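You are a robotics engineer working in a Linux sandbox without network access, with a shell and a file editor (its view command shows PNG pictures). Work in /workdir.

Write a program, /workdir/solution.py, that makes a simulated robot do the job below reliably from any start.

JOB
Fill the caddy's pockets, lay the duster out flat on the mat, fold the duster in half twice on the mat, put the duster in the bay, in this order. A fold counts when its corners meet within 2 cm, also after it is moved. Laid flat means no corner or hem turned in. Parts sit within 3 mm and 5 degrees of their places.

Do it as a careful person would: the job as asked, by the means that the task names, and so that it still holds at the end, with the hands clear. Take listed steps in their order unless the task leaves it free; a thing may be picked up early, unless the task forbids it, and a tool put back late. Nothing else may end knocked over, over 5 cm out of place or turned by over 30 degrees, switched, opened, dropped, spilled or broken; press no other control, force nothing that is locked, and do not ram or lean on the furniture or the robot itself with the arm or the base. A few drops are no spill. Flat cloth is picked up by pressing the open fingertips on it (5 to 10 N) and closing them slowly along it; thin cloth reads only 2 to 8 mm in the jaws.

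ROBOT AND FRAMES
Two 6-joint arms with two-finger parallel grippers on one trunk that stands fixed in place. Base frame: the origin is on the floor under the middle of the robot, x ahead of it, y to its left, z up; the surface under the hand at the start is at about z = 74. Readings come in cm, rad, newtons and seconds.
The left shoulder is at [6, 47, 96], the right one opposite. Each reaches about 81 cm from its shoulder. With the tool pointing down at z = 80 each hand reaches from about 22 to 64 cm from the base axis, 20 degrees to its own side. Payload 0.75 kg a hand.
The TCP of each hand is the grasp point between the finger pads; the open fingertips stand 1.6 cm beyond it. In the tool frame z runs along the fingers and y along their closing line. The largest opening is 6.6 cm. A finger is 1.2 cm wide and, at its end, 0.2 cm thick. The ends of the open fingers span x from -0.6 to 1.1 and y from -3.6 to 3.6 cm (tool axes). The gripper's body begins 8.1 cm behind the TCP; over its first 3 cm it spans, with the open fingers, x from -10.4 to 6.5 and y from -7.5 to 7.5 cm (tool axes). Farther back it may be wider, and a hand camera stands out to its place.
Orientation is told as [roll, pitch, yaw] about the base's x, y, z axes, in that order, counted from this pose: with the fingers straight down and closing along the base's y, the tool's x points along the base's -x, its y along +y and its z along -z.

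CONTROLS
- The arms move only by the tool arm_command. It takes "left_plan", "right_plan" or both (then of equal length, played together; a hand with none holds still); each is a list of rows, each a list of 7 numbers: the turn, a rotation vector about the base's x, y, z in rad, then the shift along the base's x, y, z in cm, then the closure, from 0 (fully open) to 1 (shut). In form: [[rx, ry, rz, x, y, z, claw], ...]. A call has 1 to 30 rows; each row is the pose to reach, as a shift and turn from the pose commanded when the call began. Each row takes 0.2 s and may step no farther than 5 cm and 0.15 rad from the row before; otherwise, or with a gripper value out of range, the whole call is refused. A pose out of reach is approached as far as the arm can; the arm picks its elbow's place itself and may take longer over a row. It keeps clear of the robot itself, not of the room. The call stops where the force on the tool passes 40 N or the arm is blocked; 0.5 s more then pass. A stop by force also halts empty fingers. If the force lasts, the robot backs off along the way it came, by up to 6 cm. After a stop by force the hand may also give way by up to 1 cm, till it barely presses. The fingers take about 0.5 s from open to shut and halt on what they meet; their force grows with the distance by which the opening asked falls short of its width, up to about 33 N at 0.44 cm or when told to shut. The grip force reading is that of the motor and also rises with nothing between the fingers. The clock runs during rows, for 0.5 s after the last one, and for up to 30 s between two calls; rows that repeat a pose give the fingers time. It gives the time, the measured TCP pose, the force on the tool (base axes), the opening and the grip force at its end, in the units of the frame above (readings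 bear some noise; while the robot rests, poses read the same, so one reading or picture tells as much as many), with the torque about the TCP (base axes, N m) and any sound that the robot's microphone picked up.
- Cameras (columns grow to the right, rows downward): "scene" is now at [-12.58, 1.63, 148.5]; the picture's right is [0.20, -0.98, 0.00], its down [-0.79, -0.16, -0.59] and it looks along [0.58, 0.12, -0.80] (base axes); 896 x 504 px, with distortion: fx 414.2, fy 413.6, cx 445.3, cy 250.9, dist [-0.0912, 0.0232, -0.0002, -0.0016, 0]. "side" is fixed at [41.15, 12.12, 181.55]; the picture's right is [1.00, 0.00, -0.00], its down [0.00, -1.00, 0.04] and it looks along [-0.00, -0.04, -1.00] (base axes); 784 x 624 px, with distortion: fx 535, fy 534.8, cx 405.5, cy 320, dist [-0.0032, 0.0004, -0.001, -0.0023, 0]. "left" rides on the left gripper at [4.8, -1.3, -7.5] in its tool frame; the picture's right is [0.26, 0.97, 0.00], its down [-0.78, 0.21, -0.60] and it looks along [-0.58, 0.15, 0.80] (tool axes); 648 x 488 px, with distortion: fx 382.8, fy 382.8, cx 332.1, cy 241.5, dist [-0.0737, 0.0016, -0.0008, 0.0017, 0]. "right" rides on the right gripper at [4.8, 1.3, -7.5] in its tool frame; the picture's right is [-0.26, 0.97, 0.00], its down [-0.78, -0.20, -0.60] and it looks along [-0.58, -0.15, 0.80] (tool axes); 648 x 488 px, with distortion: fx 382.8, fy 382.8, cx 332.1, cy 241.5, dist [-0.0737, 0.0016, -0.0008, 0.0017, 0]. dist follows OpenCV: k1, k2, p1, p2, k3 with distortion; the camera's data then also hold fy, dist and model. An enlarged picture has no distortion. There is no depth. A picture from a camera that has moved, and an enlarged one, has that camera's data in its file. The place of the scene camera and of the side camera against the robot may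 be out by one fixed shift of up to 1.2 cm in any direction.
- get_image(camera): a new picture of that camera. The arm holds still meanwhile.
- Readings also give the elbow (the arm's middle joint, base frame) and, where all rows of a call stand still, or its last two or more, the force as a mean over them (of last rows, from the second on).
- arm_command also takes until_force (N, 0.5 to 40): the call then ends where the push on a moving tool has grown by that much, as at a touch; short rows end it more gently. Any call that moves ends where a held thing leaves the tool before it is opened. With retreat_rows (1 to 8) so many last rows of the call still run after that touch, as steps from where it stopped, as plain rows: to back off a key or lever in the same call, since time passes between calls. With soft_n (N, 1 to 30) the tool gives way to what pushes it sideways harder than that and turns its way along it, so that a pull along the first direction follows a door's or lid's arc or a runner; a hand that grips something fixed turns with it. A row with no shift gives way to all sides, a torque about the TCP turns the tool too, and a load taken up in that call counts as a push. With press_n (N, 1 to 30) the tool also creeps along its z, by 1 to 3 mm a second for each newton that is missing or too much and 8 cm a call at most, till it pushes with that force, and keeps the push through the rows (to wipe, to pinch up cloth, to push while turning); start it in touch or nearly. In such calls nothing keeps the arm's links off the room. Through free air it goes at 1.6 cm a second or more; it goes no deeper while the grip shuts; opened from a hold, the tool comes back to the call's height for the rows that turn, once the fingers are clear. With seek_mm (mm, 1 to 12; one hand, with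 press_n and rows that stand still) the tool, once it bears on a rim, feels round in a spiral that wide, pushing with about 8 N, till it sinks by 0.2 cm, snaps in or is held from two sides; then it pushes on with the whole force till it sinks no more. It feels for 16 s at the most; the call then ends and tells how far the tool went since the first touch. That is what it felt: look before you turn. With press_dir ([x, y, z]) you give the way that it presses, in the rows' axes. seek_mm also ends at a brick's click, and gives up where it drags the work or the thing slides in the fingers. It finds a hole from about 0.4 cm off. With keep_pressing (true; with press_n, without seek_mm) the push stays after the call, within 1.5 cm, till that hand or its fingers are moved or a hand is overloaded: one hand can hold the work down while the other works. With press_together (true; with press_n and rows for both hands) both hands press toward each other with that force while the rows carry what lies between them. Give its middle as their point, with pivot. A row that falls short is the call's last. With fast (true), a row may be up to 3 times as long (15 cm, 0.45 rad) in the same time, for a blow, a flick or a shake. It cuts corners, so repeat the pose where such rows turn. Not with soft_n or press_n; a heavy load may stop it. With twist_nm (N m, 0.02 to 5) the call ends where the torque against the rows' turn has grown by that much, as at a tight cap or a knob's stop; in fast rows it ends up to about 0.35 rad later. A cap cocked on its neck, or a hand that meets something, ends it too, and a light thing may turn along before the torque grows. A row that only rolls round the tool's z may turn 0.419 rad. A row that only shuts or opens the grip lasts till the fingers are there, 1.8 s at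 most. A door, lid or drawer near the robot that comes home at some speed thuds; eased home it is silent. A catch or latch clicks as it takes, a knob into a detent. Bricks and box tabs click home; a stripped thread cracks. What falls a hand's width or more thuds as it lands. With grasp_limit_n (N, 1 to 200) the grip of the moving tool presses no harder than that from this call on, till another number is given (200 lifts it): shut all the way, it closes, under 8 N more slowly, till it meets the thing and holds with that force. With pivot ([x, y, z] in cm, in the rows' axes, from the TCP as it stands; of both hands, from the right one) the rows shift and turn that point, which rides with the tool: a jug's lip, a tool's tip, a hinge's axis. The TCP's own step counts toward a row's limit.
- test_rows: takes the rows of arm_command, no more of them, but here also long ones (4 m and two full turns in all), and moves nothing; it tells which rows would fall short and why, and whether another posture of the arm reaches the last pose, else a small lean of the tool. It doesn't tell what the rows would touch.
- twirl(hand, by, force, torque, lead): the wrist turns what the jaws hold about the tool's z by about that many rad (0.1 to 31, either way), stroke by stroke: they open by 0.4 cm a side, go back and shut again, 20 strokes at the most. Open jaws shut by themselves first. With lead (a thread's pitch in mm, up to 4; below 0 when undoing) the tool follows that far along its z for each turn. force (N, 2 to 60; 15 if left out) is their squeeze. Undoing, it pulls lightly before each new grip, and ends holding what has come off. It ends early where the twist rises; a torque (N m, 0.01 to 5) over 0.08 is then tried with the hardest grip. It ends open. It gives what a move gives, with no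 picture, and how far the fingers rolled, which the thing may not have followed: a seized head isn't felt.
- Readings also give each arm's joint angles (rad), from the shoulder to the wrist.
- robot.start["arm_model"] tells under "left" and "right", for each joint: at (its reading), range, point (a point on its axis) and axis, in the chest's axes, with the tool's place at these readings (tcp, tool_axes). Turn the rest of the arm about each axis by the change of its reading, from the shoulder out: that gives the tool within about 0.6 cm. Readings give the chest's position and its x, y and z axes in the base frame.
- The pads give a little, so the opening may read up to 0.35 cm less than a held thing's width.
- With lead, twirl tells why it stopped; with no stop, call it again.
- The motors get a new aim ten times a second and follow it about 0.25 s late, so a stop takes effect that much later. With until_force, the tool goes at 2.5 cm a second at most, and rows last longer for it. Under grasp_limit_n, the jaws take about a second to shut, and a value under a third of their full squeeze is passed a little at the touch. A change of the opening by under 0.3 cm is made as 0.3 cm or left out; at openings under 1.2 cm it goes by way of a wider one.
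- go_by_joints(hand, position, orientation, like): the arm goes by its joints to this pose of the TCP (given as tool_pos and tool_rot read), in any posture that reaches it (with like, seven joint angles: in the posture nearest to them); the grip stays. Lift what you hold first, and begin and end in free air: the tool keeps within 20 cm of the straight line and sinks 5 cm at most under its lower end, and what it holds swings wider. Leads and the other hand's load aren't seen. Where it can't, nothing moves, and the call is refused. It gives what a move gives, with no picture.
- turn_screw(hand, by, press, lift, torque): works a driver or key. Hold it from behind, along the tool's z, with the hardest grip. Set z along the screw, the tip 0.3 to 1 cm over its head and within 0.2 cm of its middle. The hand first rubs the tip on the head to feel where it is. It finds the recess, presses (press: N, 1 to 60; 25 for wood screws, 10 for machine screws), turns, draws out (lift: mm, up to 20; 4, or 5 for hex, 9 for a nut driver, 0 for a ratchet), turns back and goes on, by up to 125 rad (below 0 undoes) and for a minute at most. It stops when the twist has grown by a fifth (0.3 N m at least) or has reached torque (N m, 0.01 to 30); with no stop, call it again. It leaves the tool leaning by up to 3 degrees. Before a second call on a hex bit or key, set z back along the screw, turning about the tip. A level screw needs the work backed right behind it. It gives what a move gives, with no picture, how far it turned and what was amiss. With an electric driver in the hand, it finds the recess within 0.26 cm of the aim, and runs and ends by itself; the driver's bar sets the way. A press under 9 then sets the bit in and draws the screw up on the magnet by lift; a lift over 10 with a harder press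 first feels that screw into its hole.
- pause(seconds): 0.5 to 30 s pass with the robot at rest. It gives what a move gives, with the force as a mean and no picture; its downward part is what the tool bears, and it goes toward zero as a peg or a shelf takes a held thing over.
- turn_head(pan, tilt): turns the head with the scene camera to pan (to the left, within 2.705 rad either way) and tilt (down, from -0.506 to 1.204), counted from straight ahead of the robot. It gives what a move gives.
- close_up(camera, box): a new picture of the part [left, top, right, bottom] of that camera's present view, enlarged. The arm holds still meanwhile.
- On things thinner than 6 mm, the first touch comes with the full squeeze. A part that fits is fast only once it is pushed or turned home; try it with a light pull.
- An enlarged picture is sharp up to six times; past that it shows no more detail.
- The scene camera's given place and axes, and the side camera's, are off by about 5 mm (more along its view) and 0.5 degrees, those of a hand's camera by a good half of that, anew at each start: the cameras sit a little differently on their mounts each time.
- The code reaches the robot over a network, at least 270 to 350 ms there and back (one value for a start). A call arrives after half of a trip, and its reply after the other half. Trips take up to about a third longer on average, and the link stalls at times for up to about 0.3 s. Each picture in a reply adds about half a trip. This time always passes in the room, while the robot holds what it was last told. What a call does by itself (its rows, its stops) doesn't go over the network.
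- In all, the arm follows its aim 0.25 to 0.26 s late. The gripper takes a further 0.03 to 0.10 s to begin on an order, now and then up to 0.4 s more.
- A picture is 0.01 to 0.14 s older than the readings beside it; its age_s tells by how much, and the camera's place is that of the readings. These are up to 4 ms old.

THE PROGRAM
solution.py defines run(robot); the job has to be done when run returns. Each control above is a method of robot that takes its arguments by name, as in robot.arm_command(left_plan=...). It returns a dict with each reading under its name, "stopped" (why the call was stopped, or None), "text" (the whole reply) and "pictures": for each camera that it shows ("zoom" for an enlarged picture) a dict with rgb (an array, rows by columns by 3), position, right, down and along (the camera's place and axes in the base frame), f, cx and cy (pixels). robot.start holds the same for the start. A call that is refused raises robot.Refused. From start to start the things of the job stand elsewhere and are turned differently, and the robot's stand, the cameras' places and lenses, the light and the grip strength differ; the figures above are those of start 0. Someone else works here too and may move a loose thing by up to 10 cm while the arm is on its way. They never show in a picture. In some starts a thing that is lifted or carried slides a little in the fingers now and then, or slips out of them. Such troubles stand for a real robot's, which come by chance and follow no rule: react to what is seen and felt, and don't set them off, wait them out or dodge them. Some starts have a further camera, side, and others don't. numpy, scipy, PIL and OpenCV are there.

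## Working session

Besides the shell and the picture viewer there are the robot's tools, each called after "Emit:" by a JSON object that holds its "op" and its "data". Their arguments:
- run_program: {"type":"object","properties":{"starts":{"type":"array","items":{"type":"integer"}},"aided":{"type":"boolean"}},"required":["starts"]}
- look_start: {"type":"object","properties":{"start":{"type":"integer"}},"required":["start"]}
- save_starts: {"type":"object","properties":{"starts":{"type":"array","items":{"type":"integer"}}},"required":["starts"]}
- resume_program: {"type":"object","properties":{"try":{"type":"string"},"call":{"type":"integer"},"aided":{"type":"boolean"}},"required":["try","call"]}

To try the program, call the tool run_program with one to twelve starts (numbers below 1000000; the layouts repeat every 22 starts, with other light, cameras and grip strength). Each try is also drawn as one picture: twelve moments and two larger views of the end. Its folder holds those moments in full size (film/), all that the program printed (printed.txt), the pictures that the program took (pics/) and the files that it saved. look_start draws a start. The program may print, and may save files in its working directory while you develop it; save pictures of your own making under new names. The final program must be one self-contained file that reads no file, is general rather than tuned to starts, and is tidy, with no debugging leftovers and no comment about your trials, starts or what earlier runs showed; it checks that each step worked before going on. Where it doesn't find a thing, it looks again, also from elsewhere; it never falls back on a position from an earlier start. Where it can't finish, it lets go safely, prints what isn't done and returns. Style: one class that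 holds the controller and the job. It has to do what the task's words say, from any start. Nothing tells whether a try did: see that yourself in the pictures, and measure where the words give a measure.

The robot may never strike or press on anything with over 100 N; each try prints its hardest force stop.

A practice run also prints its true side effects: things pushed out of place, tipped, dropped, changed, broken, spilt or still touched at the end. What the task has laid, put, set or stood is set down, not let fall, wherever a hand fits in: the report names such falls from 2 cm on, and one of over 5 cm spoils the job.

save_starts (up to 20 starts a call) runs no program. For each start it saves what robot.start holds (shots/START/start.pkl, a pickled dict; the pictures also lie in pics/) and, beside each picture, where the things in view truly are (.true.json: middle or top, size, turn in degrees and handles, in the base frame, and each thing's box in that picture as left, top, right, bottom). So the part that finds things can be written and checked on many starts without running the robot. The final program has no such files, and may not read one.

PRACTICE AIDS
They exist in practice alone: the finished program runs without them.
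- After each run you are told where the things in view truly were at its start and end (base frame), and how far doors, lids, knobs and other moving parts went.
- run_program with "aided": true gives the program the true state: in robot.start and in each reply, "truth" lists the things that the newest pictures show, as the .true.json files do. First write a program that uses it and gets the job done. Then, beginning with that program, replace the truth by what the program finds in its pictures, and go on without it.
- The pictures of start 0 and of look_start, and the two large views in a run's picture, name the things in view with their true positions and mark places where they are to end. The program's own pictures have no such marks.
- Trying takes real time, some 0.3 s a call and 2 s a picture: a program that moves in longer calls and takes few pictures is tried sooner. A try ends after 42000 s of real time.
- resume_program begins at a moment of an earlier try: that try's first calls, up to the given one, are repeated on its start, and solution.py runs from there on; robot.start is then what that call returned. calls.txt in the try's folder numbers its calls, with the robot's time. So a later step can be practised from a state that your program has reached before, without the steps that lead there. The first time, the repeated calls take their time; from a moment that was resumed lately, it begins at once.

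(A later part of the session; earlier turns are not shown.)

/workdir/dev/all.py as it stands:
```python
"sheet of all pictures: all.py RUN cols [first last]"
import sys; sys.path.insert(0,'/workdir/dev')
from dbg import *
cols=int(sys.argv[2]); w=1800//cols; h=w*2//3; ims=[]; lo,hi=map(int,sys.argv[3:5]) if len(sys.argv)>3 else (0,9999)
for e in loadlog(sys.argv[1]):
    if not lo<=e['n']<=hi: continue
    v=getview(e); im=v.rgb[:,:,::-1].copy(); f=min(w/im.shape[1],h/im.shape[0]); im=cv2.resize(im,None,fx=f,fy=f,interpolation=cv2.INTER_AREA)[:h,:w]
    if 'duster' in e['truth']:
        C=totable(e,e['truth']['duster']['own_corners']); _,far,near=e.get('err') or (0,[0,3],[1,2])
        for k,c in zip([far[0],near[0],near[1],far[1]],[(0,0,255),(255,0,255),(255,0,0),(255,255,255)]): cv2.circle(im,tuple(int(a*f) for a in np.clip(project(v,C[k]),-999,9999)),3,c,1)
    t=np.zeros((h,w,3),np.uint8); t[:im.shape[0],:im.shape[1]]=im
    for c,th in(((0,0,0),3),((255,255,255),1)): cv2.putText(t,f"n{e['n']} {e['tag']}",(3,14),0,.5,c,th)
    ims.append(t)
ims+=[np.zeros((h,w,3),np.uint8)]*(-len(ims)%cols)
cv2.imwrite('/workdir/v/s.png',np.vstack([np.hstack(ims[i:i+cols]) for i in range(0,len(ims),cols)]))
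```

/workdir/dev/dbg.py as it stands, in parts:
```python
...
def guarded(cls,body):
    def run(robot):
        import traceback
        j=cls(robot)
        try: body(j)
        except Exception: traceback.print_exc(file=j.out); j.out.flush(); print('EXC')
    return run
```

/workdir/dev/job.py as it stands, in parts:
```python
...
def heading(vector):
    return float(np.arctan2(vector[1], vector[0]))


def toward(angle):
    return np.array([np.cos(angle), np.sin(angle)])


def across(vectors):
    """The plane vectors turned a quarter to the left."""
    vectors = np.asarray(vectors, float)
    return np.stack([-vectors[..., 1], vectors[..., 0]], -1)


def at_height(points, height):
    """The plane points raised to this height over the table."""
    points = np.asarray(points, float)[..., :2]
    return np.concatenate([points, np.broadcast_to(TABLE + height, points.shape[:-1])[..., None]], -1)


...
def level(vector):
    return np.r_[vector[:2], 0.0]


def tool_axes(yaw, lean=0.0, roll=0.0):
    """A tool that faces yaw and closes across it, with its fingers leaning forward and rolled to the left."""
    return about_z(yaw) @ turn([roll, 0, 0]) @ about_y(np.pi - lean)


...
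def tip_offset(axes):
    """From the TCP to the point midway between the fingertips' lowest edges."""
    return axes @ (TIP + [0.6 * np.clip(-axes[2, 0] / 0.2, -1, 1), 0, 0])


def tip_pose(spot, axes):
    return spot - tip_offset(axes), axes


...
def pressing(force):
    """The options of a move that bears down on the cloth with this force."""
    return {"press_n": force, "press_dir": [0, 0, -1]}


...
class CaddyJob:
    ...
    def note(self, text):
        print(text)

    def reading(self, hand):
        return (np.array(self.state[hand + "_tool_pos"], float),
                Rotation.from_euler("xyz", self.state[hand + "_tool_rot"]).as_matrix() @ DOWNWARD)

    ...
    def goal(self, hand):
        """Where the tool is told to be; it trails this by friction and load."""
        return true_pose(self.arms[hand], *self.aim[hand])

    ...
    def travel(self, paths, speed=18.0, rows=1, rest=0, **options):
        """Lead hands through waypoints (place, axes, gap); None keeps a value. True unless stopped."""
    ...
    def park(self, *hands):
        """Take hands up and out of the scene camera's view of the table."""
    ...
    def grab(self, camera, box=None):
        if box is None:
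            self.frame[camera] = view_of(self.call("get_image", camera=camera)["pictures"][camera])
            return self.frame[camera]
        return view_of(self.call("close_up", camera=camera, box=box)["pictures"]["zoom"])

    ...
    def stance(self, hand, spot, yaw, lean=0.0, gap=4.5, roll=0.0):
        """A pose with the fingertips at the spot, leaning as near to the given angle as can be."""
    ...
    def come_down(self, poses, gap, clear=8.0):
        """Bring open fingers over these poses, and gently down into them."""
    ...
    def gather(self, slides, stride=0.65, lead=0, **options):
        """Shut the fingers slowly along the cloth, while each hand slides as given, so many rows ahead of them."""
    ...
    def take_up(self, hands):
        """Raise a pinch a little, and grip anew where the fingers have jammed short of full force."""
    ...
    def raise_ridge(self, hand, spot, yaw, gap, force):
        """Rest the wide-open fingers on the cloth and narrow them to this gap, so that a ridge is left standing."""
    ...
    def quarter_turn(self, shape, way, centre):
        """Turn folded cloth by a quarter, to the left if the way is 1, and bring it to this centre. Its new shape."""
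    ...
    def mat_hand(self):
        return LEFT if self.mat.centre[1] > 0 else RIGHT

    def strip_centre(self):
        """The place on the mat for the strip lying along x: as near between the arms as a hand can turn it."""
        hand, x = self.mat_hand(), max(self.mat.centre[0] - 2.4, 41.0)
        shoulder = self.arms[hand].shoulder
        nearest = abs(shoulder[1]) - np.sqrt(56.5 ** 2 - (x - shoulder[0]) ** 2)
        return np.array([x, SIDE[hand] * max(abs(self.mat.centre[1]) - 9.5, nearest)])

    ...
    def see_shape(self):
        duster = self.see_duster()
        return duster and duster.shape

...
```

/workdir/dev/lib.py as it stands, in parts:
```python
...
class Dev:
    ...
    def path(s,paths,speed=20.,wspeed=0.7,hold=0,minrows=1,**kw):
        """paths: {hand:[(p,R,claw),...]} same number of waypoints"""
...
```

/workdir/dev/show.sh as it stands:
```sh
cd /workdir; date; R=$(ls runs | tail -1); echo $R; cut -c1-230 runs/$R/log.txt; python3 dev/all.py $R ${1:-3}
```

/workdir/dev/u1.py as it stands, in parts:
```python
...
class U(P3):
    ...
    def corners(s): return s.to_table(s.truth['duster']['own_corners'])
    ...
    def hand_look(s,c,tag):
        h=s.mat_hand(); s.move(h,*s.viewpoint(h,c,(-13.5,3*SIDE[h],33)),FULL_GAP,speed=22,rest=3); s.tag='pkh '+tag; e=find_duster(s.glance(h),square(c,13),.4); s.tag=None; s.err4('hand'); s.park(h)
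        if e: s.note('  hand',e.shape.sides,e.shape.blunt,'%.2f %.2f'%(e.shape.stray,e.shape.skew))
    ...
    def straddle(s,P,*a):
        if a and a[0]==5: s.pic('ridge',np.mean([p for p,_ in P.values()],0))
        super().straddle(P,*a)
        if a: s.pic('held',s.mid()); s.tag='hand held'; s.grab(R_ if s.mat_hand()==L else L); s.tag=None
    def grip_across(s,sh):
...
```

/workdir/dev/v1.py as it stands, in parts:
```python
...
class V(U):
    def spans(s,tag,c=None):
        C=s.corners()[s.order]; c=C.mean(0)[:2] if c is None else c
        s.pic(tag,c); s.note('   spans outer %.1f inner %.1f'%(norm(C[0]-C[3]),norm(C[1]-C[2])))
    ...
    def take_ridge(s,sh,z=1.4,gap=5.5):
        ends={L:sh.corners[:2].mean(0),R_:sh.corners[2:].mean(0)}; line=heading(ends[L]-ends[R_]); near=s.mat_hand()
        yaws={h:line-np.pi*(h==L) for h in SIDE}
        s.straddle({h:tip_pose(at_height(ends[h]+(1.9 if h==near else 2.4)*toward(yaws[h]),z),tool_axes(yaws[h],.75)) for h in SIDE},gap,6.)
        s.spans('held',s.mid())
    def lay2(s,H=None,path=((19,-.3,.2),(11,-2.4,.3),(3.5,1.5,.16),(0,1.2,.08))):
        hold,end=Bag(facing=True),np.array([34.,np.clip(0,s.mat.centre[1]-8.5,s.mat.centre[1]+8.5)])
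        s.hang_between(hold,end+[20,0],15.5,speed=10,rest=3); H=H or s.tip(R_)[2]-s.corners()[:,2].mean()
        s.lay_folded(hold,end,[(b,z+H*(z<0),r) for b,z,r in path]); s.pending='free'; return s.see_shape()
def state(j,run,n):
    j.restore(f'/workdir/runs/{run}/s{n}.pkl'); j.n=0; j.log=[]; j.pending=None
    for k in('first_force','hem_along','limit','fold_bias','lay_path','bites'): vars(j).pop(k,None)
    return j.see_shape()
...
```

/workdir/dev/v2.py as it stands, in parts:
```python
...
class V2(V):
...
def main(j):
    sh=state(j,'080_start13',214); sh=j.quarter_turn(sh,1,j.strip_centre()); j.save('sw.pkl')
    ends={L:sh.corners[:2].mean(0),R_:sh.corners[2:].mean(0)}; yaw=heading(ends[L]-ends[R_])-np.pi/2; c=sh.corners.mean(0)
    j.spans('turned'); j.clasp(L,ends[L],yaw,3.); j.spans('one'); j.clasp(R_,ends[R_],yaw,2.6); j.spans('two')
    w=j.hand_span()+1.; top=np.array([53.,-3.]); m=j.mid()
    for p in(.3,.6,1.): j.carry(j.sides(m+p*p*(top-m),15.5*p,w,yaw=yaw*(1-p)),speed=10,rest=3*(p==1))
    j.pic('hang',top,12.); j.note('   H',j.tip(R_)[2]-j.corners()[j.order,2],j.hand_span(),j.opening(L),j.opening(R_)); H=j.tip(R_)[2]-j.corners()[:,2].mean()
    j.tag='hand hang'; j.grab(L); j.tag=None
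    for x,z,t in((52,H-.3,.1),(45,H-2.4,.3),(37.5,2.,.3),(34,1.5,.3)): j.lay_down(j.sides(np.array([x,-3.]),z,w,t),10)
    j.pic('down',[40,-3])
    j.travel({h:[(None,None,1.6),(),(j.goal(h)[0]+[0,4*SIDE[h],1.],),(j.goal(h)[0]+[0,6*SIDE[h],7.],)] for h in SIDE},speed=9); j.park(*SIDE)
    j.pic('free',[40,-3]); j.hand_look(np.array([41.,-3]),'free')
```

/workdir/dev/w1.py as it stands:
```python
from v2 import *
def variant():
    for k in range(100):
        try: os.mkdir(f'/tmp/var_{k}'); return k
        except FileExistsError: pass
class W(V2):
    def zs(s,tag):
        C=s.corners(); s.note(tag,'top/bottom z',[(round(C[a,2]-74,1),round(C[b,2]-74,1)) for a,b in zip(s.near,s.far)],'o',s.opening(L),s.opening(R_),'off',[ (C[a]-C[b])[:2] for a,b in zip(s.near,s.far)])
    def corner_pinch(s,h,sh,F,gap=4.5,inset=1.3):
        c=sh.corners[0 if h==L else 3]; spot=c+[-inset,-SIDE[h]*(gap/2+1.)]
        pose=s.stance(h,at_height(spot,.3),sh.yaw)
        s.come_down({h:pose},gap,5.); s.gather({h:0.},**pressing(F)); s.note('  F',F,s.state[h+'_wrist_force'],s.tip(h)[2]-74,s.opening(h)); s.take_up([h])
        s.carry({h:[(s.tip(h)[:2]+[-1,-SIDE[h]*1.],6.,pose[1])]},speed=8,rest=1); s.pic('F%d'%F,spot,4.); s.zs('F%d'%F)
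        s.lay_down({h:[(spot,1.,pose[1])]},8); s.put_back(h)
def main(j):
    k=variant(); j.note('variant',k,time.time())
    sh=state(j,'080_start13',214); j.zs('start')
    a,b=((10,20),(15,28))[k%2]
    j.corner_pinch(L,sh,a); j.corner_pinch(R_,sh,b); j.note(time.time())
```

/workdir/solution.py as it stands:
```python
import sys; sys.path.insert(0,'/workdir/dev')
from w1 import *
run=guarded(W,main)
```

```bash
cd /workdir; for r in $(ls runs | tail -2); do echo $r; cut -c1-220 runs/$r/log.txt; done; python3 dev/sel.py 4 '083_start13:probe' '084_start13:probe'
```

```text
083_start13
[0|p0|t446|r0] variant 0 1798700929.83764
[1|p1|t445|r2] LOOK 0.49 at [-4.1   1.82] [14.01 29.86 14.11 30.13] 0 [0.57 0.25 0.16 0.79] 0.64 0.03 true 0.49 top 1.9 [29.0, 1.3, 29.6, 0.2, 29.7, 28.9]
[1|p1|t445|r2] start top/bottom z [(np.float64(0.1), np.float64(0.3)), (np.float64(0.1), np.float64(0.4))] o 6.6 6.6 off [array([-0.1, -0.1]), array([-1.  , -0.71])]
[4|p1|t454|r12]   at l e=[ 0.16 -0.1   0.2 ] lean=6 F=0.5
[5|p1|t462|r52]   F 10 [-0.9, 1.7, 10.4] 0.2401314879109293 0.38
[7|p1|t466|r67]   up l [45.62  2.62 74.54] o=0.22 g=27.8
[9|p2|t468|r76] ERR F10 max 29.1 top 6.1 [0.99 2.21] [  0.78 -26.9 ] [  3.76 -23.78]
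[9|p2|t468|r76] F10 top/bottom z [(np.float64(0.1), np.float64(3.7)), (np.float64(0.1), np.float64(0.2))] o 0.22 6.6 off [array([0.99, 2.21]), array([-2.98, -3.12])]
[10|p2|t470|r82]   down l [45.29  1.84 77.33] o=0.22
[16|p2|t485|r112]   at r e=[0.28 0.19 0.28] lean=-1 F=1.0
[17|p2|t494|r156]   F 20 [-2.1, -0.2, 20.7] 0.05071528004235404 0.6
[18|p2|t496|r168]   up r [ 45.76 -21.22  74.19] o=0.26 g=28.0
[20|p3|t498|r181] ERR F20 max 26.8 top 7.5 [-0.01  2.  ] [ -4.24 -24.03] [  0.45 -22.1 ]
[20|p3|t498|r181] F20 top/bottom z [(np.float64(0.1), np.float64(0.2)), (np.float64(4.8), np.float64(6.5))] o 6.6 0.24 off [array([-0.01,  2.  ]), array([-4.69, -1.93])]
[21|p3|t500|r188]   down r [ 45.88 -22.    76.53] o=0.24
[24|p3|t508|r224] 1798701153.9275982
084_start13
[0|p0|t446|r0] variant 1 1798701197.8237815
[1|p1|t445|r2] LOOK 0.49 at [-4.1   1.82] [14.01 29.86 14.11 30.13] 0 [0.59 0.26 0.15 0.79] 0.64 0.03 true 0.49 top 1.9 [29.0, 1.3, 29.6, 0.2, 29.7, 28.9]
[1|p1|t445|r2] start top/bottom z [(np.float64(0.1), np.float64(0.3)), (np.float64(0.1), np.float64(0.4))] o 6.6 6.6 off [array([-0.1, -0.1]), array([-1.  , -0.71])]
[4|p1|t454|r13]   at l e=[ 0.21 -0.17  0.3 ] lean=6 F=0.8
[5|p1|t457|r26]    STOPPED stopped in row 8 (left hand): the held thing left the tool; the commanded pose is now the measured one
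[7|p1|t460|r40]   F 15 [6.1, -6.6, 2.0] 0.2397360272431257 0.22
[8|p1|t462|r47]   up l [46.08  2.16 75.47] o=0.22 g=28.3
[10|p2|t463|r57] ERR F15 max 28.9 top 7.2 [0.48 2.8 ] [ -0.82 -26.11] [  2.36 -23.08]
[10|p2|t463|r57] F15 top/bottom z [(np.float64(0.1), np.float64(4.0)), (np.float64(0.1), np.float64(0.2))] o 0.22 6.6 off [array([0.48, 2.8 ]), array([-3.18, -3.02])]
[11|p2|t465|r64]   down l [45.57  2.12 77.07] o=0.22
[18|p2|t481|r103]   at r e=[0.23 0.31 0.25] lean=-1 F=1.2
[19|p2|t490|r145]   F 28 [-5.2, -4.2, 29.4] 0.03654753867185434 0.62
[20|p2|t492|r153]   up r [ 45.95 -20.88  74.13] o=0.19 g=28.3
[22|p3|t494|r161] ERR F28 max 29.2 top 5.8 [ 0.5 -0.6] [ -0.9  -29.21] [ -1.24 -24.51]
[22|p3|t494|r161] F28 top/bottom z [(np.float64(0.1), np.float64(0.2)), (np.float64(0.1), np.float64(5.7))] o 6.46 0.19 off [array([ 0.5, -0.6]), array([ 0.33, -4.7 ])]
[23|p3|t495|r166]   down r [ 45.82 -21.57  76.67] o=0.19
[26|p3|t503|r192] 1798701389.634418
```

```bash
cd /workdir; for s in 0 1 5 6 7 8 10 13 14 16; do echo "== $s"; grep -E "FOLD2|ERR (fold1|turned|ridge|held|hang|fold2)|   H |GRIP" runs/080_start$s/log.txt | cut -c1-150 | awk '/FOLD2/{print prev} {prev=$0} !/turned|fold1/{print}' ; done 2>&1 | head -120; cut -c1-200 runs/081_start13/log.txt
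```

```text
== 0
[555|p74|t1278|r5713] ERR turned max 29.8 top 2.0 [-0.89  0.41] [28.32  1.2 ] [28.91  0.39]
[555|p74|t1278|r5713] FOLD2 A
[568|p75|t1310|r5832] ERR ridge max 27.5 top 2.4 [-0.8   0.31] [26.4   0.02] [26.7  -0.28]
[576|p76|t1343|r5954] ERR held max 22.1 top 4.4 [-0.02 -1.2 ] [21.99 -0.51] [22.09 -1.12]
[577|p77|t1343|r5958]   GRIP True
[579|p78|t1347|r5981] ERR hang max 3.3 top 18.6 [ 1.19 -0.42] [1.7  0.08] [ 2.99 -0.94]
[579|p78|t1347|r5981]    H [11.34 12.74 12.84 12.44] width 11.4
[587|p79|t1366|r6055] ERR fold2 max 2.4 top 3.0 [2.11 0.87] [2.31 0.47] [ 1.89 -0.53]
== 1
== 5
[276|p50|t614|r2072] ERR turned max 29.5 top 1.7 [-0.6 -1.1] [28.9  -0.31] [28.   -0.61]
[276|p50|t614|r2072] FOLD2 B
[289|p51|t647|r2195] ERR ridge max 26.2 top 3.3 [-1.2 -1.1] [25.  -0.1] [22.8  -1.09]
[295|p52|t660|r2243] ERR held max 25.5 top 5.4 [-1.3  -1.09] [24.2 -0.6] [21.99 -1.59]
[303|p54|t672|r2333] ERR held max 23.0 top 5.9 [-1.2 -0.9] [21.8  -1.09] [19.79 -1.78]
[304|p55|t672|r2338]   GRIP True
[306|p56|t677|r2363] ERR hang max 4.6 top 19.3 [ 1.59 -1.51] [ 3.9  -0.42] [ 3.79 -1.81]
[306|p56|t677|r2363]    H [10.87 12.77 13.27 11.07] width 10.0
[314|p57|t696|r2454] ERR fold2 max 4.6 top 2.1 [ 3.39 -1.71] [ 4.4  -1.12] [ 2.19 -2.11]
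== 6
== 7
[586|p111|t1439|r5645] ERR turned max 29.1 top 2.2 [-0.11 -0.9 ] [28.43  3.89] [28.63  3.49]
[586|p111|t1439|r5645] FOLD2 A
[599|p112|t1474|r5777] ERR ridge max 28.6 top 2.1 [-0.11 -1.5 ] [27.93  3.9 ] [26.32  2.91]
[605|p113|t1489|r5822] ERR held max 27.6 top 3.9 [-0.11 -1.5 ] [27.03  3.7 ] [25.52  2.62]
[613|p115|t1501|r5874] ERR held max 27.5 top 4.1 [-0.11 -1.5 ] [26.93  3.7 ] [25.42  2.62]
[621|p117|t1514|r5925] ERR held max 27.6 top 4.2 [-0.11 -1.5 ] [26.93  3.8 ] [25.42  2.62]
[626|p118|t1526|r5963]   GRIP False
[626|p118|t1526|r5963]   GRIP False
[627|p119|t1526|r5964] FOLD2 B
[640|p120|t1557|r6084] ERR ridge max 23.2 top 4.1 [ 0.29 -1.6 ] [22.92  3.13] [21.22  2.25]
[646|p121|t1572|r6132] ERR held max 22.2 top 4.4 [ 0.29 -1.8 ] [21.92  3.04] [20.22  2.05]
[654|p123|t1591|r6209] ERR held max 21.6 top 5.1 [ 0.19 -1.7 ] [21.22  3.25] [19.62  2.06]
[662|p125|t1609|r6303] ERR held max 20.9 top 5.4 [ 0.39 -1.8 ] [20.14  5.05] [18.53  3.97]
[667|p126|t1627|r6391]   GRIP False
== 8
[423|p67|t935|r3677] ERR turned max 29.4 top 2.0 [0.6  0.41] [28.62  6.75] [28.13  5.64]
[423|p67|t935|r3677] FOLD2 B
[436|p68|t967|r3831] ERR ridge max 23.0 top 4.2 [-1.01  0.49] [21.22  6.46] [20.63  5.75]
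[442|p69|t981|r3911] ERR held max 21.7 top 5.6 [-1.01  0.89] [20.45  4.05] [19.76  3.54]
[452|p71|t996|r4088] ERR held max 21.3 top 5.5 [-0.81  1.09] [20.36  3.15] [19.67  2.84]
[453|p72|t996|r4095]   GRIP True
[455|p73|t1001|r4155] ERR hang max 6.8 top 17.9 [3.67 2.24] [3.8  0.35] [6.8  0.18]
[455|p73|t1001|r4155]    H [10.5 12.9 11.5 10.4] width 11.2
[462|p74|t1017|r4272] ERR fold2 max 5.7 top 2.7 [4.15 3.95] [2.88 1.93] [2.58 1.93]
== 10
== 13
[226|p45|t476|r1801] ERR turned max 29.5 top 1.9 [ 0.1 -0.1] [29.32 -3.  ] [28.71 -1.91]
[226|p45|t476|r1801] FOLD2 A
[239|p46|t516|r1938] ERR ridge max 27.0 top 2.7 [0.1 0.1] [26.92 -2.42] [25.31 -1.43]
[245|p47|t536|r2000] ERR held max 24.7 top 4.5 [-1.7  -0.51] [22.82 -3.55] [20.52 -2.36]
[246|p48|t536|r2003]   GRIP True
[248|p49|t540|r2025] ERR hang max 5.4 top 18.1 [-0.19 -1.2 ] [ 1.91 -1.29] [ 4.61 -1.37]
[248|p49|t540|r2025]    H [10.97 12.97 13.37 10.57] width 11.3
[256|p50|t558|r2088] ERR fold2 max 3.1 top 3.9 [ 2.61 -1.48] [ 2.91 -1.08] [ 0.6 -0.5]
[350|p59|t782|r3179] ERR turned max 29.1 top 2.0 [-0.09 -0.8 ] [29.01 -1.8 ] [28.8  -0.41]
[350|p59|t782|r3179] FOLD2 B
[363|p60|t813|r3332] ERR ridge max 23.1 top 3.6 [-0.4 -0.4] [22.61 -1.85] [22.11 -1.15]
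[369|p61|t836|r3432] ERR held max 22.2 top 5.3 [-0.5 -0.3] [21.62 -2.25] [20.31 -0.96]
[377|p63|t848|r3497] ERR held max 22.2 top 5.2 [-0.8  -0.21] [20.64 -5.86] [19.13 -3.97]
[378|p64|t848|r3501]   GRIP True
[380|p65|t853|r3538] ERR hang max 5.5 top 19.0 [ 0.7 -0.6] [ 2.42 -3.08] [ 2.51 -1.98]
[380|p65|t853|r3538]    H [ 9.2 10.9 13.1 10.7] width 10.6
[387|p66|t868|r3619] ERR fold2 max 7.6 top 2.2 [ 2.3  -0.48] [ 3.54 -6.58] [ 2.71 -0.88]
[454|p73|t1027|r4626] ERR turned max 29.4 top 1.5 [-1.1  -0.11] [28.3   0.39] [28.1  -0.01]
[454|p73|t1027|r4626] FOLD2 A
[467|p74|t1058|r4771] ERR ridge max 27.2 top 2.6 [-1.1   0.09] [26.1   0.68] [25.9   0.17]
[475|p75|t1075|r4856] ERR held max 24.3 top 4.7 [-1.7  -0.21] [22.48  2.55] [22.49  2.15]
[476|p76|t1075|r4862]   GRIP True
[478|p77|t1080|r4908] ERR hang max 6.4 top 17.4 [ 0.5 -0.7] [2.79 1.82] [4.49 1.33]
[478|p77|t1080|r4908]    H [12.43 15.03 11.53 10.43] width 11.6
[485|p78|t1096|r5018] ERR fold2 max 5.1 top 2.1 [ 2.71 -1.48] [-0.31  1.6 ] [-1.01  1.69]
[575|p86|t1311|r6029] ERR turned max 28.8 top 1.9 [-1.19 -1.01] [26.94 -6.02] [27.24 -5.32]
[575|p86|t1311|r6029] FOLD2 B
[588|p87|t1343|r6132] ERR ridge max 24.5 top 3.4 [-1.5  -0.31] [23.   -0.65] [23.   -0.35]
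[594|p88|t1367|r6229] ERR held max 21.4 top 5.6 [-1.1  -0.01] [20.11 -1.36] [20.31 -1.06]
[595|p89|t1367|r6233]   GRIP True
[597|p90|t1372|r6261] ERR hang max 6.3 top 19.0 [-0.4 -0.4] [2.58 2.62] [3.18 2.82]
[597|p90|t1372|r6261]    H [11.27 12.77  8.87  8.67] width 10.8
[605|p91|t1389|r6335] ERR fold2 max 4.7 top 2.0 [ 1.9  -0.39] [-1.62  2.49] [-1.52  2.79]
== 14
[262|p46|t610|r2192] ERR turned max 29.3 top 2.0 [-0.1  0.6] [29.2   1.62] [28.8   0.42]
[262|p46|t610|r2192] FOLD2 B
[275|p47|t642|r2323] ERR ridge max 25.8 top 2.7 [-0.2  0.4] [25.6   1.02] [23.5  -0.08]
[283|p48|t658|r2379] ERR held max 24.8 top 4.9 [-0.2  0.4] [24.5   2.42] [22.5   1.22]
[293|p50|t674|r2474] ERR held max 23.3 top 5.7 [0.1 0.2] [23.3   0.52] [21.2  -0.48]
[294|p51|t674|r2480]   GRIP True
[296|p52|t678|r2536] ERR hang max 4.5 top 18.6 [1.1 0.1] [3.1 3.3] [3.  1.8]
[296|p52|t678|r2536]    H [12.4 12.5 12.5 10.1] width 10.4
[303|p53|t696|r2691] ERR fold2 max 3.7 top 1.9 [0.5 0.5] [0.7 3.5] [-1.   2.4]
[470|p66|t1090|r5053] ERR turned max 28.8 top 2.0 [-0.   0.9] [28.8  -0.58] [28.4  -1.68]
[470|p66|t1090|r5053] FOLD2 A
[483|p67|t1125|r5219] ERR ridge max 27.8 top 2.5 [-0.3  0.7] [27.5  -0.48] [25.7  -1.18]
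[489|p68|t1139|r5267] ERR held max 24.8 top 4.5 [-0.5  0.5] [24.3   0.32] [22.1  -0.78]
[490|p69|t1139|r5273]   GRIP True
[492|p70|t1144|r5316] ERR hang max 4.4 top 17.8 [0.3 0.2] [2.9 0.2] [ 3.5 -1.5]
[492|p70|t1144|r5316]    H [12.35 13.35 13.45 10.85] width 11.3
[499|p71|t1162|r5415] ERR fold2 max 2.4 top 2.7 [1.6 0.4] [2.  0.1] [-0.1 -1. ]
== 16
[1|p1|t445|r2] LOOK 0.49 at [-4.1   1.82] [14.01 29.85 14.1  30.13] 0 [0.56 0.24 0.13 0.78] 0.63 0.03 true 0.49 top 1.9 [29.0, 1.3, 29.6, 0.2, 29.7, 28.9]
[4|p1|t454|r18]   at l e=[-0.01 -0.07  0.06] lean=-1 F=2.5 r e=[0.06 0.09 0.23] lean=-1 F=1.7
[5|p1|t457|r38]   tips [array([-0.04,  5.33]), array([ 0.08, -5.31])] [array([0.72, 2.73]), array([ 0.39, -2.76])]
[7|p2|t459|r49] ERR arch max 25.5 top 2.4 [-0.1 -0. ] [ -0.83 -25.51] [  0.27 -24.8 ]
[7|p2|t459|r49]    spans outer 24.8 inner 25.5
[11|p2|t470|r70]   at r e=[-0.09 -0.05  0.03] lean=0 F=0.5
[12|p2|t475|r98]   end tip [42.3  -5.32 74.06]
[14|p3|t480|r110] ERR turned max 18.7 top 3.7 [ 0.  -0.1] [17.84 -5.58] [17.03 -4.49]
[14|p3|t480|r110]    spans outer 17.6 inner 18.7
[15|p4|t480|r112] LOOK 0.43 at [-1.75  7.61] [25.4  17.69 25.1  13.82] -5 [0.13 4.98 3.38 1.23] 3.11 0.28 true 0.44 top 3.7 [17.6, 1.4, 18.7, 0.2, 18.7, 17.6]
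[18|p4|t489|r135]   at l e=[ 0.23 -0.27  0.34] lean=43 F=1.8 r e=[0.07 0.04 0.05] lean=43 F=2.4
[20|p4|t500|r203]   up l [42.37  2.02 76.71] o=0.26 g=28.3 r [42.24 -9.67 76.89] o=0.0 g=21.7
[21|p5|t500|r206] ERR held max 19.5 top 4.9 [ 0.1 -0.2] [18.64 -5.77] [15.52 -3.6 ]
[23|p7|t500|r213] ERR held max 19.5 top 5.0 [ 0.1 -0.2] [18.64 -5.77] [15.52 -3.6 ]
[23|p7|t500|r213]    spans outer 15.9 inner 19.4
[25|p8|t505|r240] ERR hang max 6.9 top 18.0 [ 2.51 -2.18] [ 5.81 -2.16] [ 4.8  -0.47]
[25|p8|t505|r240]    H [ 9.52  9.82 12.52  6.72] width 12.5
[33|p9|t522|r316] LOOK 0.28 at [-2.86 11.55] [15.06 16.37 17.25 15.78] 30 [3.57 1.86 1.12 1.13] 2.96 0.09 true 0.29 top 3.4 [3.9, 8.1, 3.5, 2.8, 4.9, 6.7]
[33|p9|t522|r316] ERR free max 8.1 top 3.4 [ 2.21 -1.79] [4.9  0.43] [-2.92  2.58]
```

```bash
cd /workdir; cat > dev/w2.py <<'EOF'
from v2 import *
class W(V2):
    def lines(s,sh):
        ends={L:sh.corners[:2].mean(0),R_:sh.corners[2:].mean(0)}; line=heading(ends[L]-ends[R_])
        return ends,{h:line-np.pi*(h==L) for h in SIDE},line-np.pi/2
    def push(s,sh,inset=4.,wide=5.8,by=2.3,force=3):
        near=s.mat_hand(); other=L if near==R_ else R_; ends,yaws,yaw=s.lines(sh); c=ends[other]+inset*toward(yaws[other]); u=toward(yaw)
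        sg={near:1,other:-1}
        P={h:s.stance(h,at_height(c+sg[h]*wide*u,.4),yaw,gap=0.,roll=-.72*SIDE[h]) for h in SIDE}
        s.come_down(P,0.,6.); t0={h:s.tip(h)[:2] for h in SIDE}
        s.travel({h:[(),(),(),(s.goal(h)[0]-level(sg[h]*(by+.3)*u),)] for h in SIDE},speed=3,rest=2,**pressing(force))
        s.note('  tips',[t0[h]-c for h in SIDE],[s.tip(h)[:2]-c for h in SIDE])
        for h in SIDE: s.aim[h]=s.reading(h)
        s.travel({h:[(s.goal(h)[0]+1.5*UP+level(sg[h]*.3*u),),(s.goal(h)[0]+7*UP+level(sg[h]*2*u+SIDE[h]*5*across(u)),)] for h in SIDE},speed=12)
        s.park(*SIDE)
def main(j):
    sh=state(j,'080_start13',214); sh=j.quarter_turn(sh,1,j.strip_centre()); near=j.mat_hand()
    ends,yaws,yaw=j.lines(sh)
    j.raise_ridge(near,ends[near]+1.3*toward(yaws[near]),yaws[near],1.8,4); j.spans('seed',sh.centre)
    j.push(sh); j.spans('arch',sh.centre); s2=j.see_shape(); j.note('ends',j.lines(s2)[0],ends)
    j.take_ridge(s2,1.4,6.); j.lay2()
    j.hand_look(np.array([41.,-3]),'free')
EOF
sed -i 's/w1/w2/' solution.py; python3 -c "import solution"
```

```text
(no output)
```

Emit:
{"op": "resume_program", "data": {"try": "080_start13", "call": 214, "aided": true}}

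```text
start 13: the program ran to its end; ended at 557 s after 49 calls; force stops 0; side effects: none; picture: runs/085_start13/film.png
truly, at the start (base frame, cm): lens cleaner bottle middle [37.5, -38.2, 78.8], turned -21.0 degrees; pocket line tester middle [43.2, -41.3, 77.4], turned -94.0 degrees; pocket torch middle [62.9, -43.1, 77.8], turned -32.0 degrees; fuse case middle [31.1, -31.7, 75.8], turned 34.0 degrees; spare lock relay middle [45.8, -33.5, 75.9], turned 110.0 degrees; spare push switch middle [60.8, -34.4, 75.8], turned -40.0 degrees; small screw pot middle [27.8, -39.3, 76.0], turned -7.0 degrees; duster middle [50.4, 15.9, 75.9], its own corners [[53.9, 23.5, 74.1], [53.9, 15.9, 74.1], [42.9, 4.3, 74.1], [55.6, 15.5, 74.6]], 24% lying open; mat top [44.6, -11.0, 74.0], turned -90.0 degrees; bay top [50.6, -57.5, 74.4], turned -90.0 degrees; service caddy middle [43.8, -57.5, 75.2], turned -90.0 degrees
truly, at the end (base frame, cm): lens cleaner bottle middle [37.6, -50.8, 79.2], turned -21.0 degrees; pocket line tester middle [37.6, -57.6, 77.8], turned -90.0 degrees; pocket torch middle [37.6, -64.4, 78.2], turned -137.0 degrees; fuse case middle [31.0, -50.1, 76.2], turned -91.0 degrees; spare lock relay middle [31.0, -55.4, 76.3], turned 90.0 degrees; spare push switch middle [30.9, -59.9, 76.2], turned 50.0 degrees; small screw pot middle [30.9, -64.9, 76.4], turned -82.0 degrees; duster middle [39.8, -2.2, 74.6], its own corners [[44.6, 5.6, 74.1], [45.8, 5.4, 74.7], [48.3, 3.4, 74.1], [45.9, 1.0, 74.1]], 27% lying open; mat top [44.6, -11.0, 74.0], turned -90.0 degrees; bay top [50.6, -57.5, 74.4], turned -90.0 degrees; service caddy middle [43.8, -57.5, 75.2], turned -90.0 degrees
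```

```bash
cd /workdir; sh dev/show.sh 4
```

```text
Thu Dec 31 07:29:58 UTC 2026
085_start13
[1|p1|t445|r2] LOOK 0.49 at [-4.1   1.82] [14.01 29.86 14.11 30.13] 0 [0.59 0.26 0.15 0.79] 0.64 0.03 true 0.49 top 1.9 [29.0, 1.3, 29.6, 0.2, 29.7, 28.9]
[4|p1|t453|r13]   at r e=[0.13 0.23 0.24] lean=0 F=2.0
[7|p2|t461|r33] LOOK 0.50 at [-1.52  7.99] [28.98 14.57 30.03 14.37] -40 [0.48 0.38 0.78 0.31] 1.23 0.06 true 0.52 top 1.9 [28.2, 1.3, 28.7, 0.3, 28.8, 28.0]
[10|p2|t469|r42]   at r e=[ 0.06 -0.11 -0.05] lean=0 F=1.7
[13|p3|t477|r64] LOOK 0.51 at [-1.7  8.2] [29.62 14.92 29.56 14.66] -5 [0.6  0.41 0.72 0.21] 1.42 0.03 true 0.51 top 1.9 [28.7, 1.2, 29.4, 0.2, 29.4, 28.7]
[16|p3|t484|r77]   at r e=[0.12 0.14 0.16] lean=-1 F=2.1
[19|p4|t490|r112] ERR seed max 29.6 top 1.8 [ 0.  -0.1] [29.33 -3.7 ] [28.72 -2.81]
[19|p4|t490|r112]    spans outer 28.9 inner 29.5
[22|p4|t499|r141]   at l e=[ 0.22 -0.25  0.21] lean=-1 F=2.2 r e=[ 0.01 -0.03  0.08] lean=-1 F=0.9
[23|p4|t502|r176]   tips [array([-5.56,  0.39]), array([ 5.77, -0.68])] [array([-3.35, -0.13]), array([ 4.39, -0.79])]
[27|p5|t509|r213] ERR arch max 25.4 top 3.3 [0. 0.] [25.13 -3.83] [24.52 -2.94]
[27|p5|t509|r213]    spans outer 24.7 inner 25.4
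[28|p6|t509|r216] LOOK 0.45 at [-1.81  7.39] [25.73 14.98 25.86 14.74] -7 [0.43 0.6  0.22 0.25] 1.18 0.02 true 0.45 top 3.3 [24.7, 1.2, 25.4, 0.2, 25.4, 24.7]
[28|p6|t509|r216] ends {'left': array([43.06,  3.38]), 'right': array([ 41.29, -11.38])} {'left': array([43.08,  4.18]), 'right': array([ 41.43, -10.52])}
[31|p6|t518|r247]   at l e=[ 0.14 -0.07  0.06] lean=43 F=1.9 r e=[ 0.02  0.   -0.02] lean=43 F=1.7
[33|p6|t525|r328]   up l [42.37  1.23 76.45] o=0.5 g=28.3 r [41.51 -9.46 77.05] o=0.36 g=28.4
[34|p7|t525|r331] ERR held max 24.5 top 5.1 [-1.2  -0.41] [23.03 -3.75] [20.91 -2.06]
[36|p9|t525|r340] ERR held max 24.5 top 5.1 [-1.2  -0.41] [23.03 -3.75] [20.91 -2.06]
[36|p9|t525|r340]    spans outer 21.0 inner 24.5
[38|p10|t530|r373] ERR hang max 4.7 top 18.0 [ 0.01 -1.7 ] [ 2.21 -1.99] [ 3.4  -0.28]
[38|p10|t530|r373]    H [10.92 13.52 13.72 10.62] width 11.5
[46|p11|t548|r463] LOOK 0.27 at [-4.33  8.9 ] [16.47 15.39 14.27 15.03] 4 [2.35 1.27 0.29 0.04] 2.08 0.15 true 0.27 top 3.2 [1.4, 3.3, 3.4, 4.8, 4.3, 4.4]
[46|p11|t548|r463] ERR free max 4.8 top 3.2 [ 1.33 -4.59] [ 3.71 -2.18] [ 1.2  -0.19]
[48|p12|t553|r476] ERR hand max 4.8 top 3.2 [ 1.33 -4.59] [ 3.71 -2.18] [ 1.2  -0.19]
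[49|p12|t557|r486]   hand [16.39 14.86 14.97 14.85] [2.47 0.73 0.4  0.14] 1.86 0.14
```

View /workdir/v/s.png

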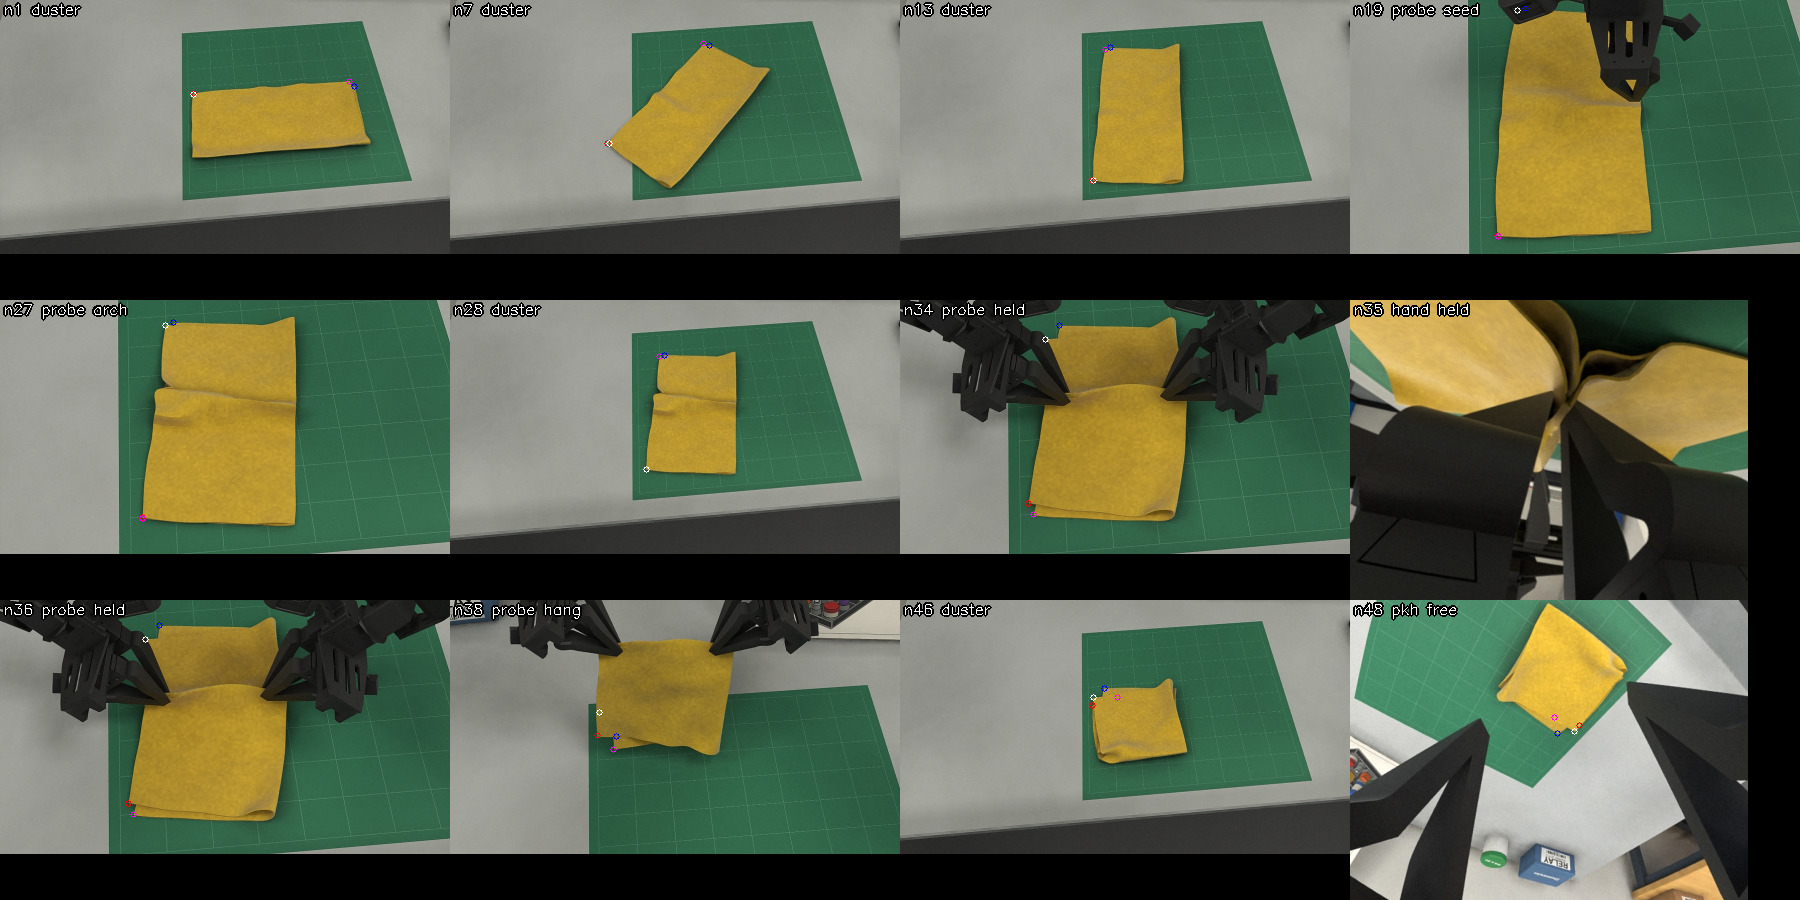

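```bash
cd /workdir; cat > dev/w3.py <<'EOF'
from w2 import *
class W3(W):
    def nip(s,sh,gap=5.,force=3,bias=0.,inset=(1.9,2.2)):
        ends,yaws,yaw=s.lines(sh); near=s.mat_hand()
        P={h:tip_pose(at_height(ends[h]+inset[h!=near]*toward(yaws[h])-bias*toward(yaw),.4),tool_axes(yaws[h],.75)) for h in SIDE}
        s.come_down(P,gap,6.); s.gather({h:0. for h in SIDE},**pressing(force)); s.note('  shut',[s.tip(h)-P[h][0]-tip_offset(P[h][1]) for h in SIDE]); s.take_up(P)
        s.spans('held',s.mid()); s.tag='hand held'; s.grab(L if near==R_ else R_); s.tag=None
def main(j):
    sh=state(j,'080_start13',214); sh=j.quarter_turn(sh,1,j.strip_centre()); near=j.mat_hand()
    ends,yaws,yaw=j.lines(sh)
    j.raise_ridge(near,ends[near]+1.3*toward(yaws[near]),yaws[near],1.8,4)
    j.push(sh,by=1.5); j.spans('arch',sh.centre); s2=j.see_shape(); j.note('ends',j.lines(s2)[0],ends)
    j.nip(s2,5.,3,.4); j.lay2()
    j.hand_look(np.array([41.,-3]),'free')
EOF
cat > solution.py <<'EOF'
import sys; sys.path.insert(0,'/workdir/dev')
from w3 import *
run=guarded(W3,main)
EOF
python3 -c "import solution"
```

```text
(no output)
```

Emit:
{"op": "resume_program", "data": {"try": "080_start13", "call": 214, "aided": true}}

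```text
start 13: the program ran to its end; ended at 562 s after 47 calls; force stops 0; side effects: none; picture: runs/086_start13/film.png
truly, at the start (base frame, cm): lens cleaner bottle middle [37.5, -38.2, 78.8], turned -21.0 degrees; pocket line tester middle [43.2, -41.3, 77.4], turned -94.0 degrees; pocket torch middle [62.9, -43.1, 77.8], turned -32.0 degrees; fuse case middle [31.1, -31.7, 75.8], turned 34.0 degrees; spare lock relay middle [45.8, -33.5, 75.9], turned 110.0 degrees; spare push switch middle [60.8, -34.4, 75.8], turned -40.0 degrees; small screw pot middle [27.8, -39.3, 76.0], turned -7.0 degrees; duster middle [50.4, 15.9, 75.9], its own corners [[53.9, 23.5, 74.1], [53.9, 15.9, 74.1], [42.9, 4.3, 74.1], [55.6, 15.5, 74.6]], 24% lying open; mat top [44.6, -11.0, 74.0], turned -90.0 degrees; bay top [50.6, -57.5, 74.4], turned -90.0 degrees; service caddy middle [43.8, -57.5, 75.2], turned -90.0 degrees
truly, at the end (base frame, cm): lens cleaner bottle middle [37.6, -50.8, 79.2], turned -21.0 degrees; pocket line tester middle [37.6, -57.6, 77.8], turned -90.0 degrees; pocket torch middle [37.6, -64.4, 78.2], turned -137.0 degrees; fuse case middle [31.0, -50.1, 76.2], turned -91.0 degrees; spare lock relay middle [31.0, -55.4, 76.3], turned 90.0 degrees; spare push switch middle [30.9, -59.9, 76.2], turned 50.0 degrees; small screw pot middle [30.9, -64.9, 76.4], turned -82.0 degrees; duster middle [38.9, -2.6, 74.7], its own corners [[44.1, 3.6, 74.1], [46.0, 4.9, 74.3], [47.9, 3.4, 74.1], [47.1, 1.5, 74.1]], 29% lying open; mat top [44.6, -11.0, 74.0], turned -90.0 degrees; bay top [50.6, -57.5, 74.4], turned -90.0 degrees; service caddy middle [43.8, -57.5, 75.2], turned -90.0 degrees
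```

```bash
cd /workdir; sh dev/show.sh 4
```

```text
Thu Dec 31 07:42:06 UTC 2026
086_start13
[1|p1|t445|r3] LOOK 0.49 at [-4.1   1.82] [14.01 29.86 14.11 30.13] 0 [0.59 0.26 0.15 0.79] 0.64 0.03 true 0.49 top 1.9 [29.0, 1.3, 29.6, 0.2, 29.7, 28.9]
[4|p1|t453|r26]   at r e=[0.12 0.31 0.28] lean=0 F=2.0
[7|p2|t461|r69] LOOK 0.49 at [-1.31  8.23] [28.91 14.54 30.05 14.3 ] -43 [0.48 0.37 0.79 0.33] 1.18 0.06 true 0.52 top 1.9 [27.9, 1.2, 28.7, 0.2, 28.7, 27.9]
[10|p2|t469|r88]   at r e=[-0.11  0.04 -0.07] lean=0 F=1.4
[13|p3|t476|r130] LOOK 0.52 at [-1.9   7.99] [29.7  14.92 29.68 14.8 ] 0 [0.55 0.41 0.51 0.14] 1.46 0.02 true 0.51 top 1.9 [28.8, 1.2, 29.3, 0.2, 29.4, 28.7]
[16|p3|t484|r154]   at r e=[0.25 0.29 0.28] lean=-1 F=2.0
[21|p3|t499|r217]   at l e=[-0.08 -0.05 -0.03] lean=-1 F=2.1 r e=[ 0.03 -0.04  0.02] lean=-1 F=1.8
[22|p3|t502|r229]   tips [array([-5.87,  0.04]), array([ 5.84, -0.13])] [array([-4.2 , -0.42]), array([ 5.29, -0.22])]
[25|p4|t508|r243] ERR arch max 26.5 top 2.8 [ 0.1 -0.1] [26.51 -1.22] [25.8  -0.43]
[25|p4|t508|r243]    spans outer 25.8 inner 26.4
[26|p5|t508|r245] LOOK 0.47 at [-1.64  7.14] [26.78 14.74 27.55 14.84] -1 [0.37 0.36 0.39 0.32] 1.17 0.03 true 0.47 top 2.8 [25.8, 1.1, 26.4, 0.2, 26.5, 25.7]
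[26|p5|t508|r245] ends {'left': array([42.49,  3.08]), 'right': array([ 42.23, -11.7 ])} {'left': array([42.19,  4.04]), 'right': array([ 41.94, -10.82])}
[29|p5|t517|r265]   at l e=[ 0.29 -0.15  0.21] lean=43 F=2.0 r e=[-0.07  0.08  0.07] lean=43 F=2.3
[30|p5|t526|r342]   shut [array([ 0.35, -0.39, -0.15]), array([ 0.34,  0.42, -0.34])]
[32|p5|t530|r374]   up l [42.02  1.01 74.96] o=0.36 g=27.2 r [41.66 -9.47 75.5 ] o=0.29 g=27.7
[33|p6|t530|r377] ERR held max 25.1 top 4.6 [-2.   -0.71] [23.11 -0.74] [21.    0.44]
[33|p6|t530|r377]    spans outer 21.0 inner 25.1
[36|p8|t535|r433] ERR hang max 5.0 top 19.3 [ 0.91 -1.59] [ 3.4  -0.48] [4.8  0.53]
[36|p8|t535|r433]    H [10.26 12.66 12.76 10.26] width 11.3
[44|p9|t553|r601] LOOK 0.28 at [-5.12  8.41] [16.64 14.43 14.77 16.6 ] 0 [1.87 0.55 1.22 1.42] 1.55 0.14 true 0.29 top 2.3 [2.3, 2.4, 2.1, 3.7, 3.8, 3.6]
[44|p9|t553|r601] ERR free max 3.8 top 2.3 [ 3.01 -2.08] [ 3.8  -0.17] [1.89 1.31]
[46|p10|t557|r612] ERR hand max 3.8 top 2.3 [ 3.01 -2.08] [ 3.8  -0.17] [1.89 1.31]
[47|p10|t562|r620]   hand [16.77 14.6  14.94 16.39] [1.75 0.38 0.54 1.63] 1.44 0.13
```

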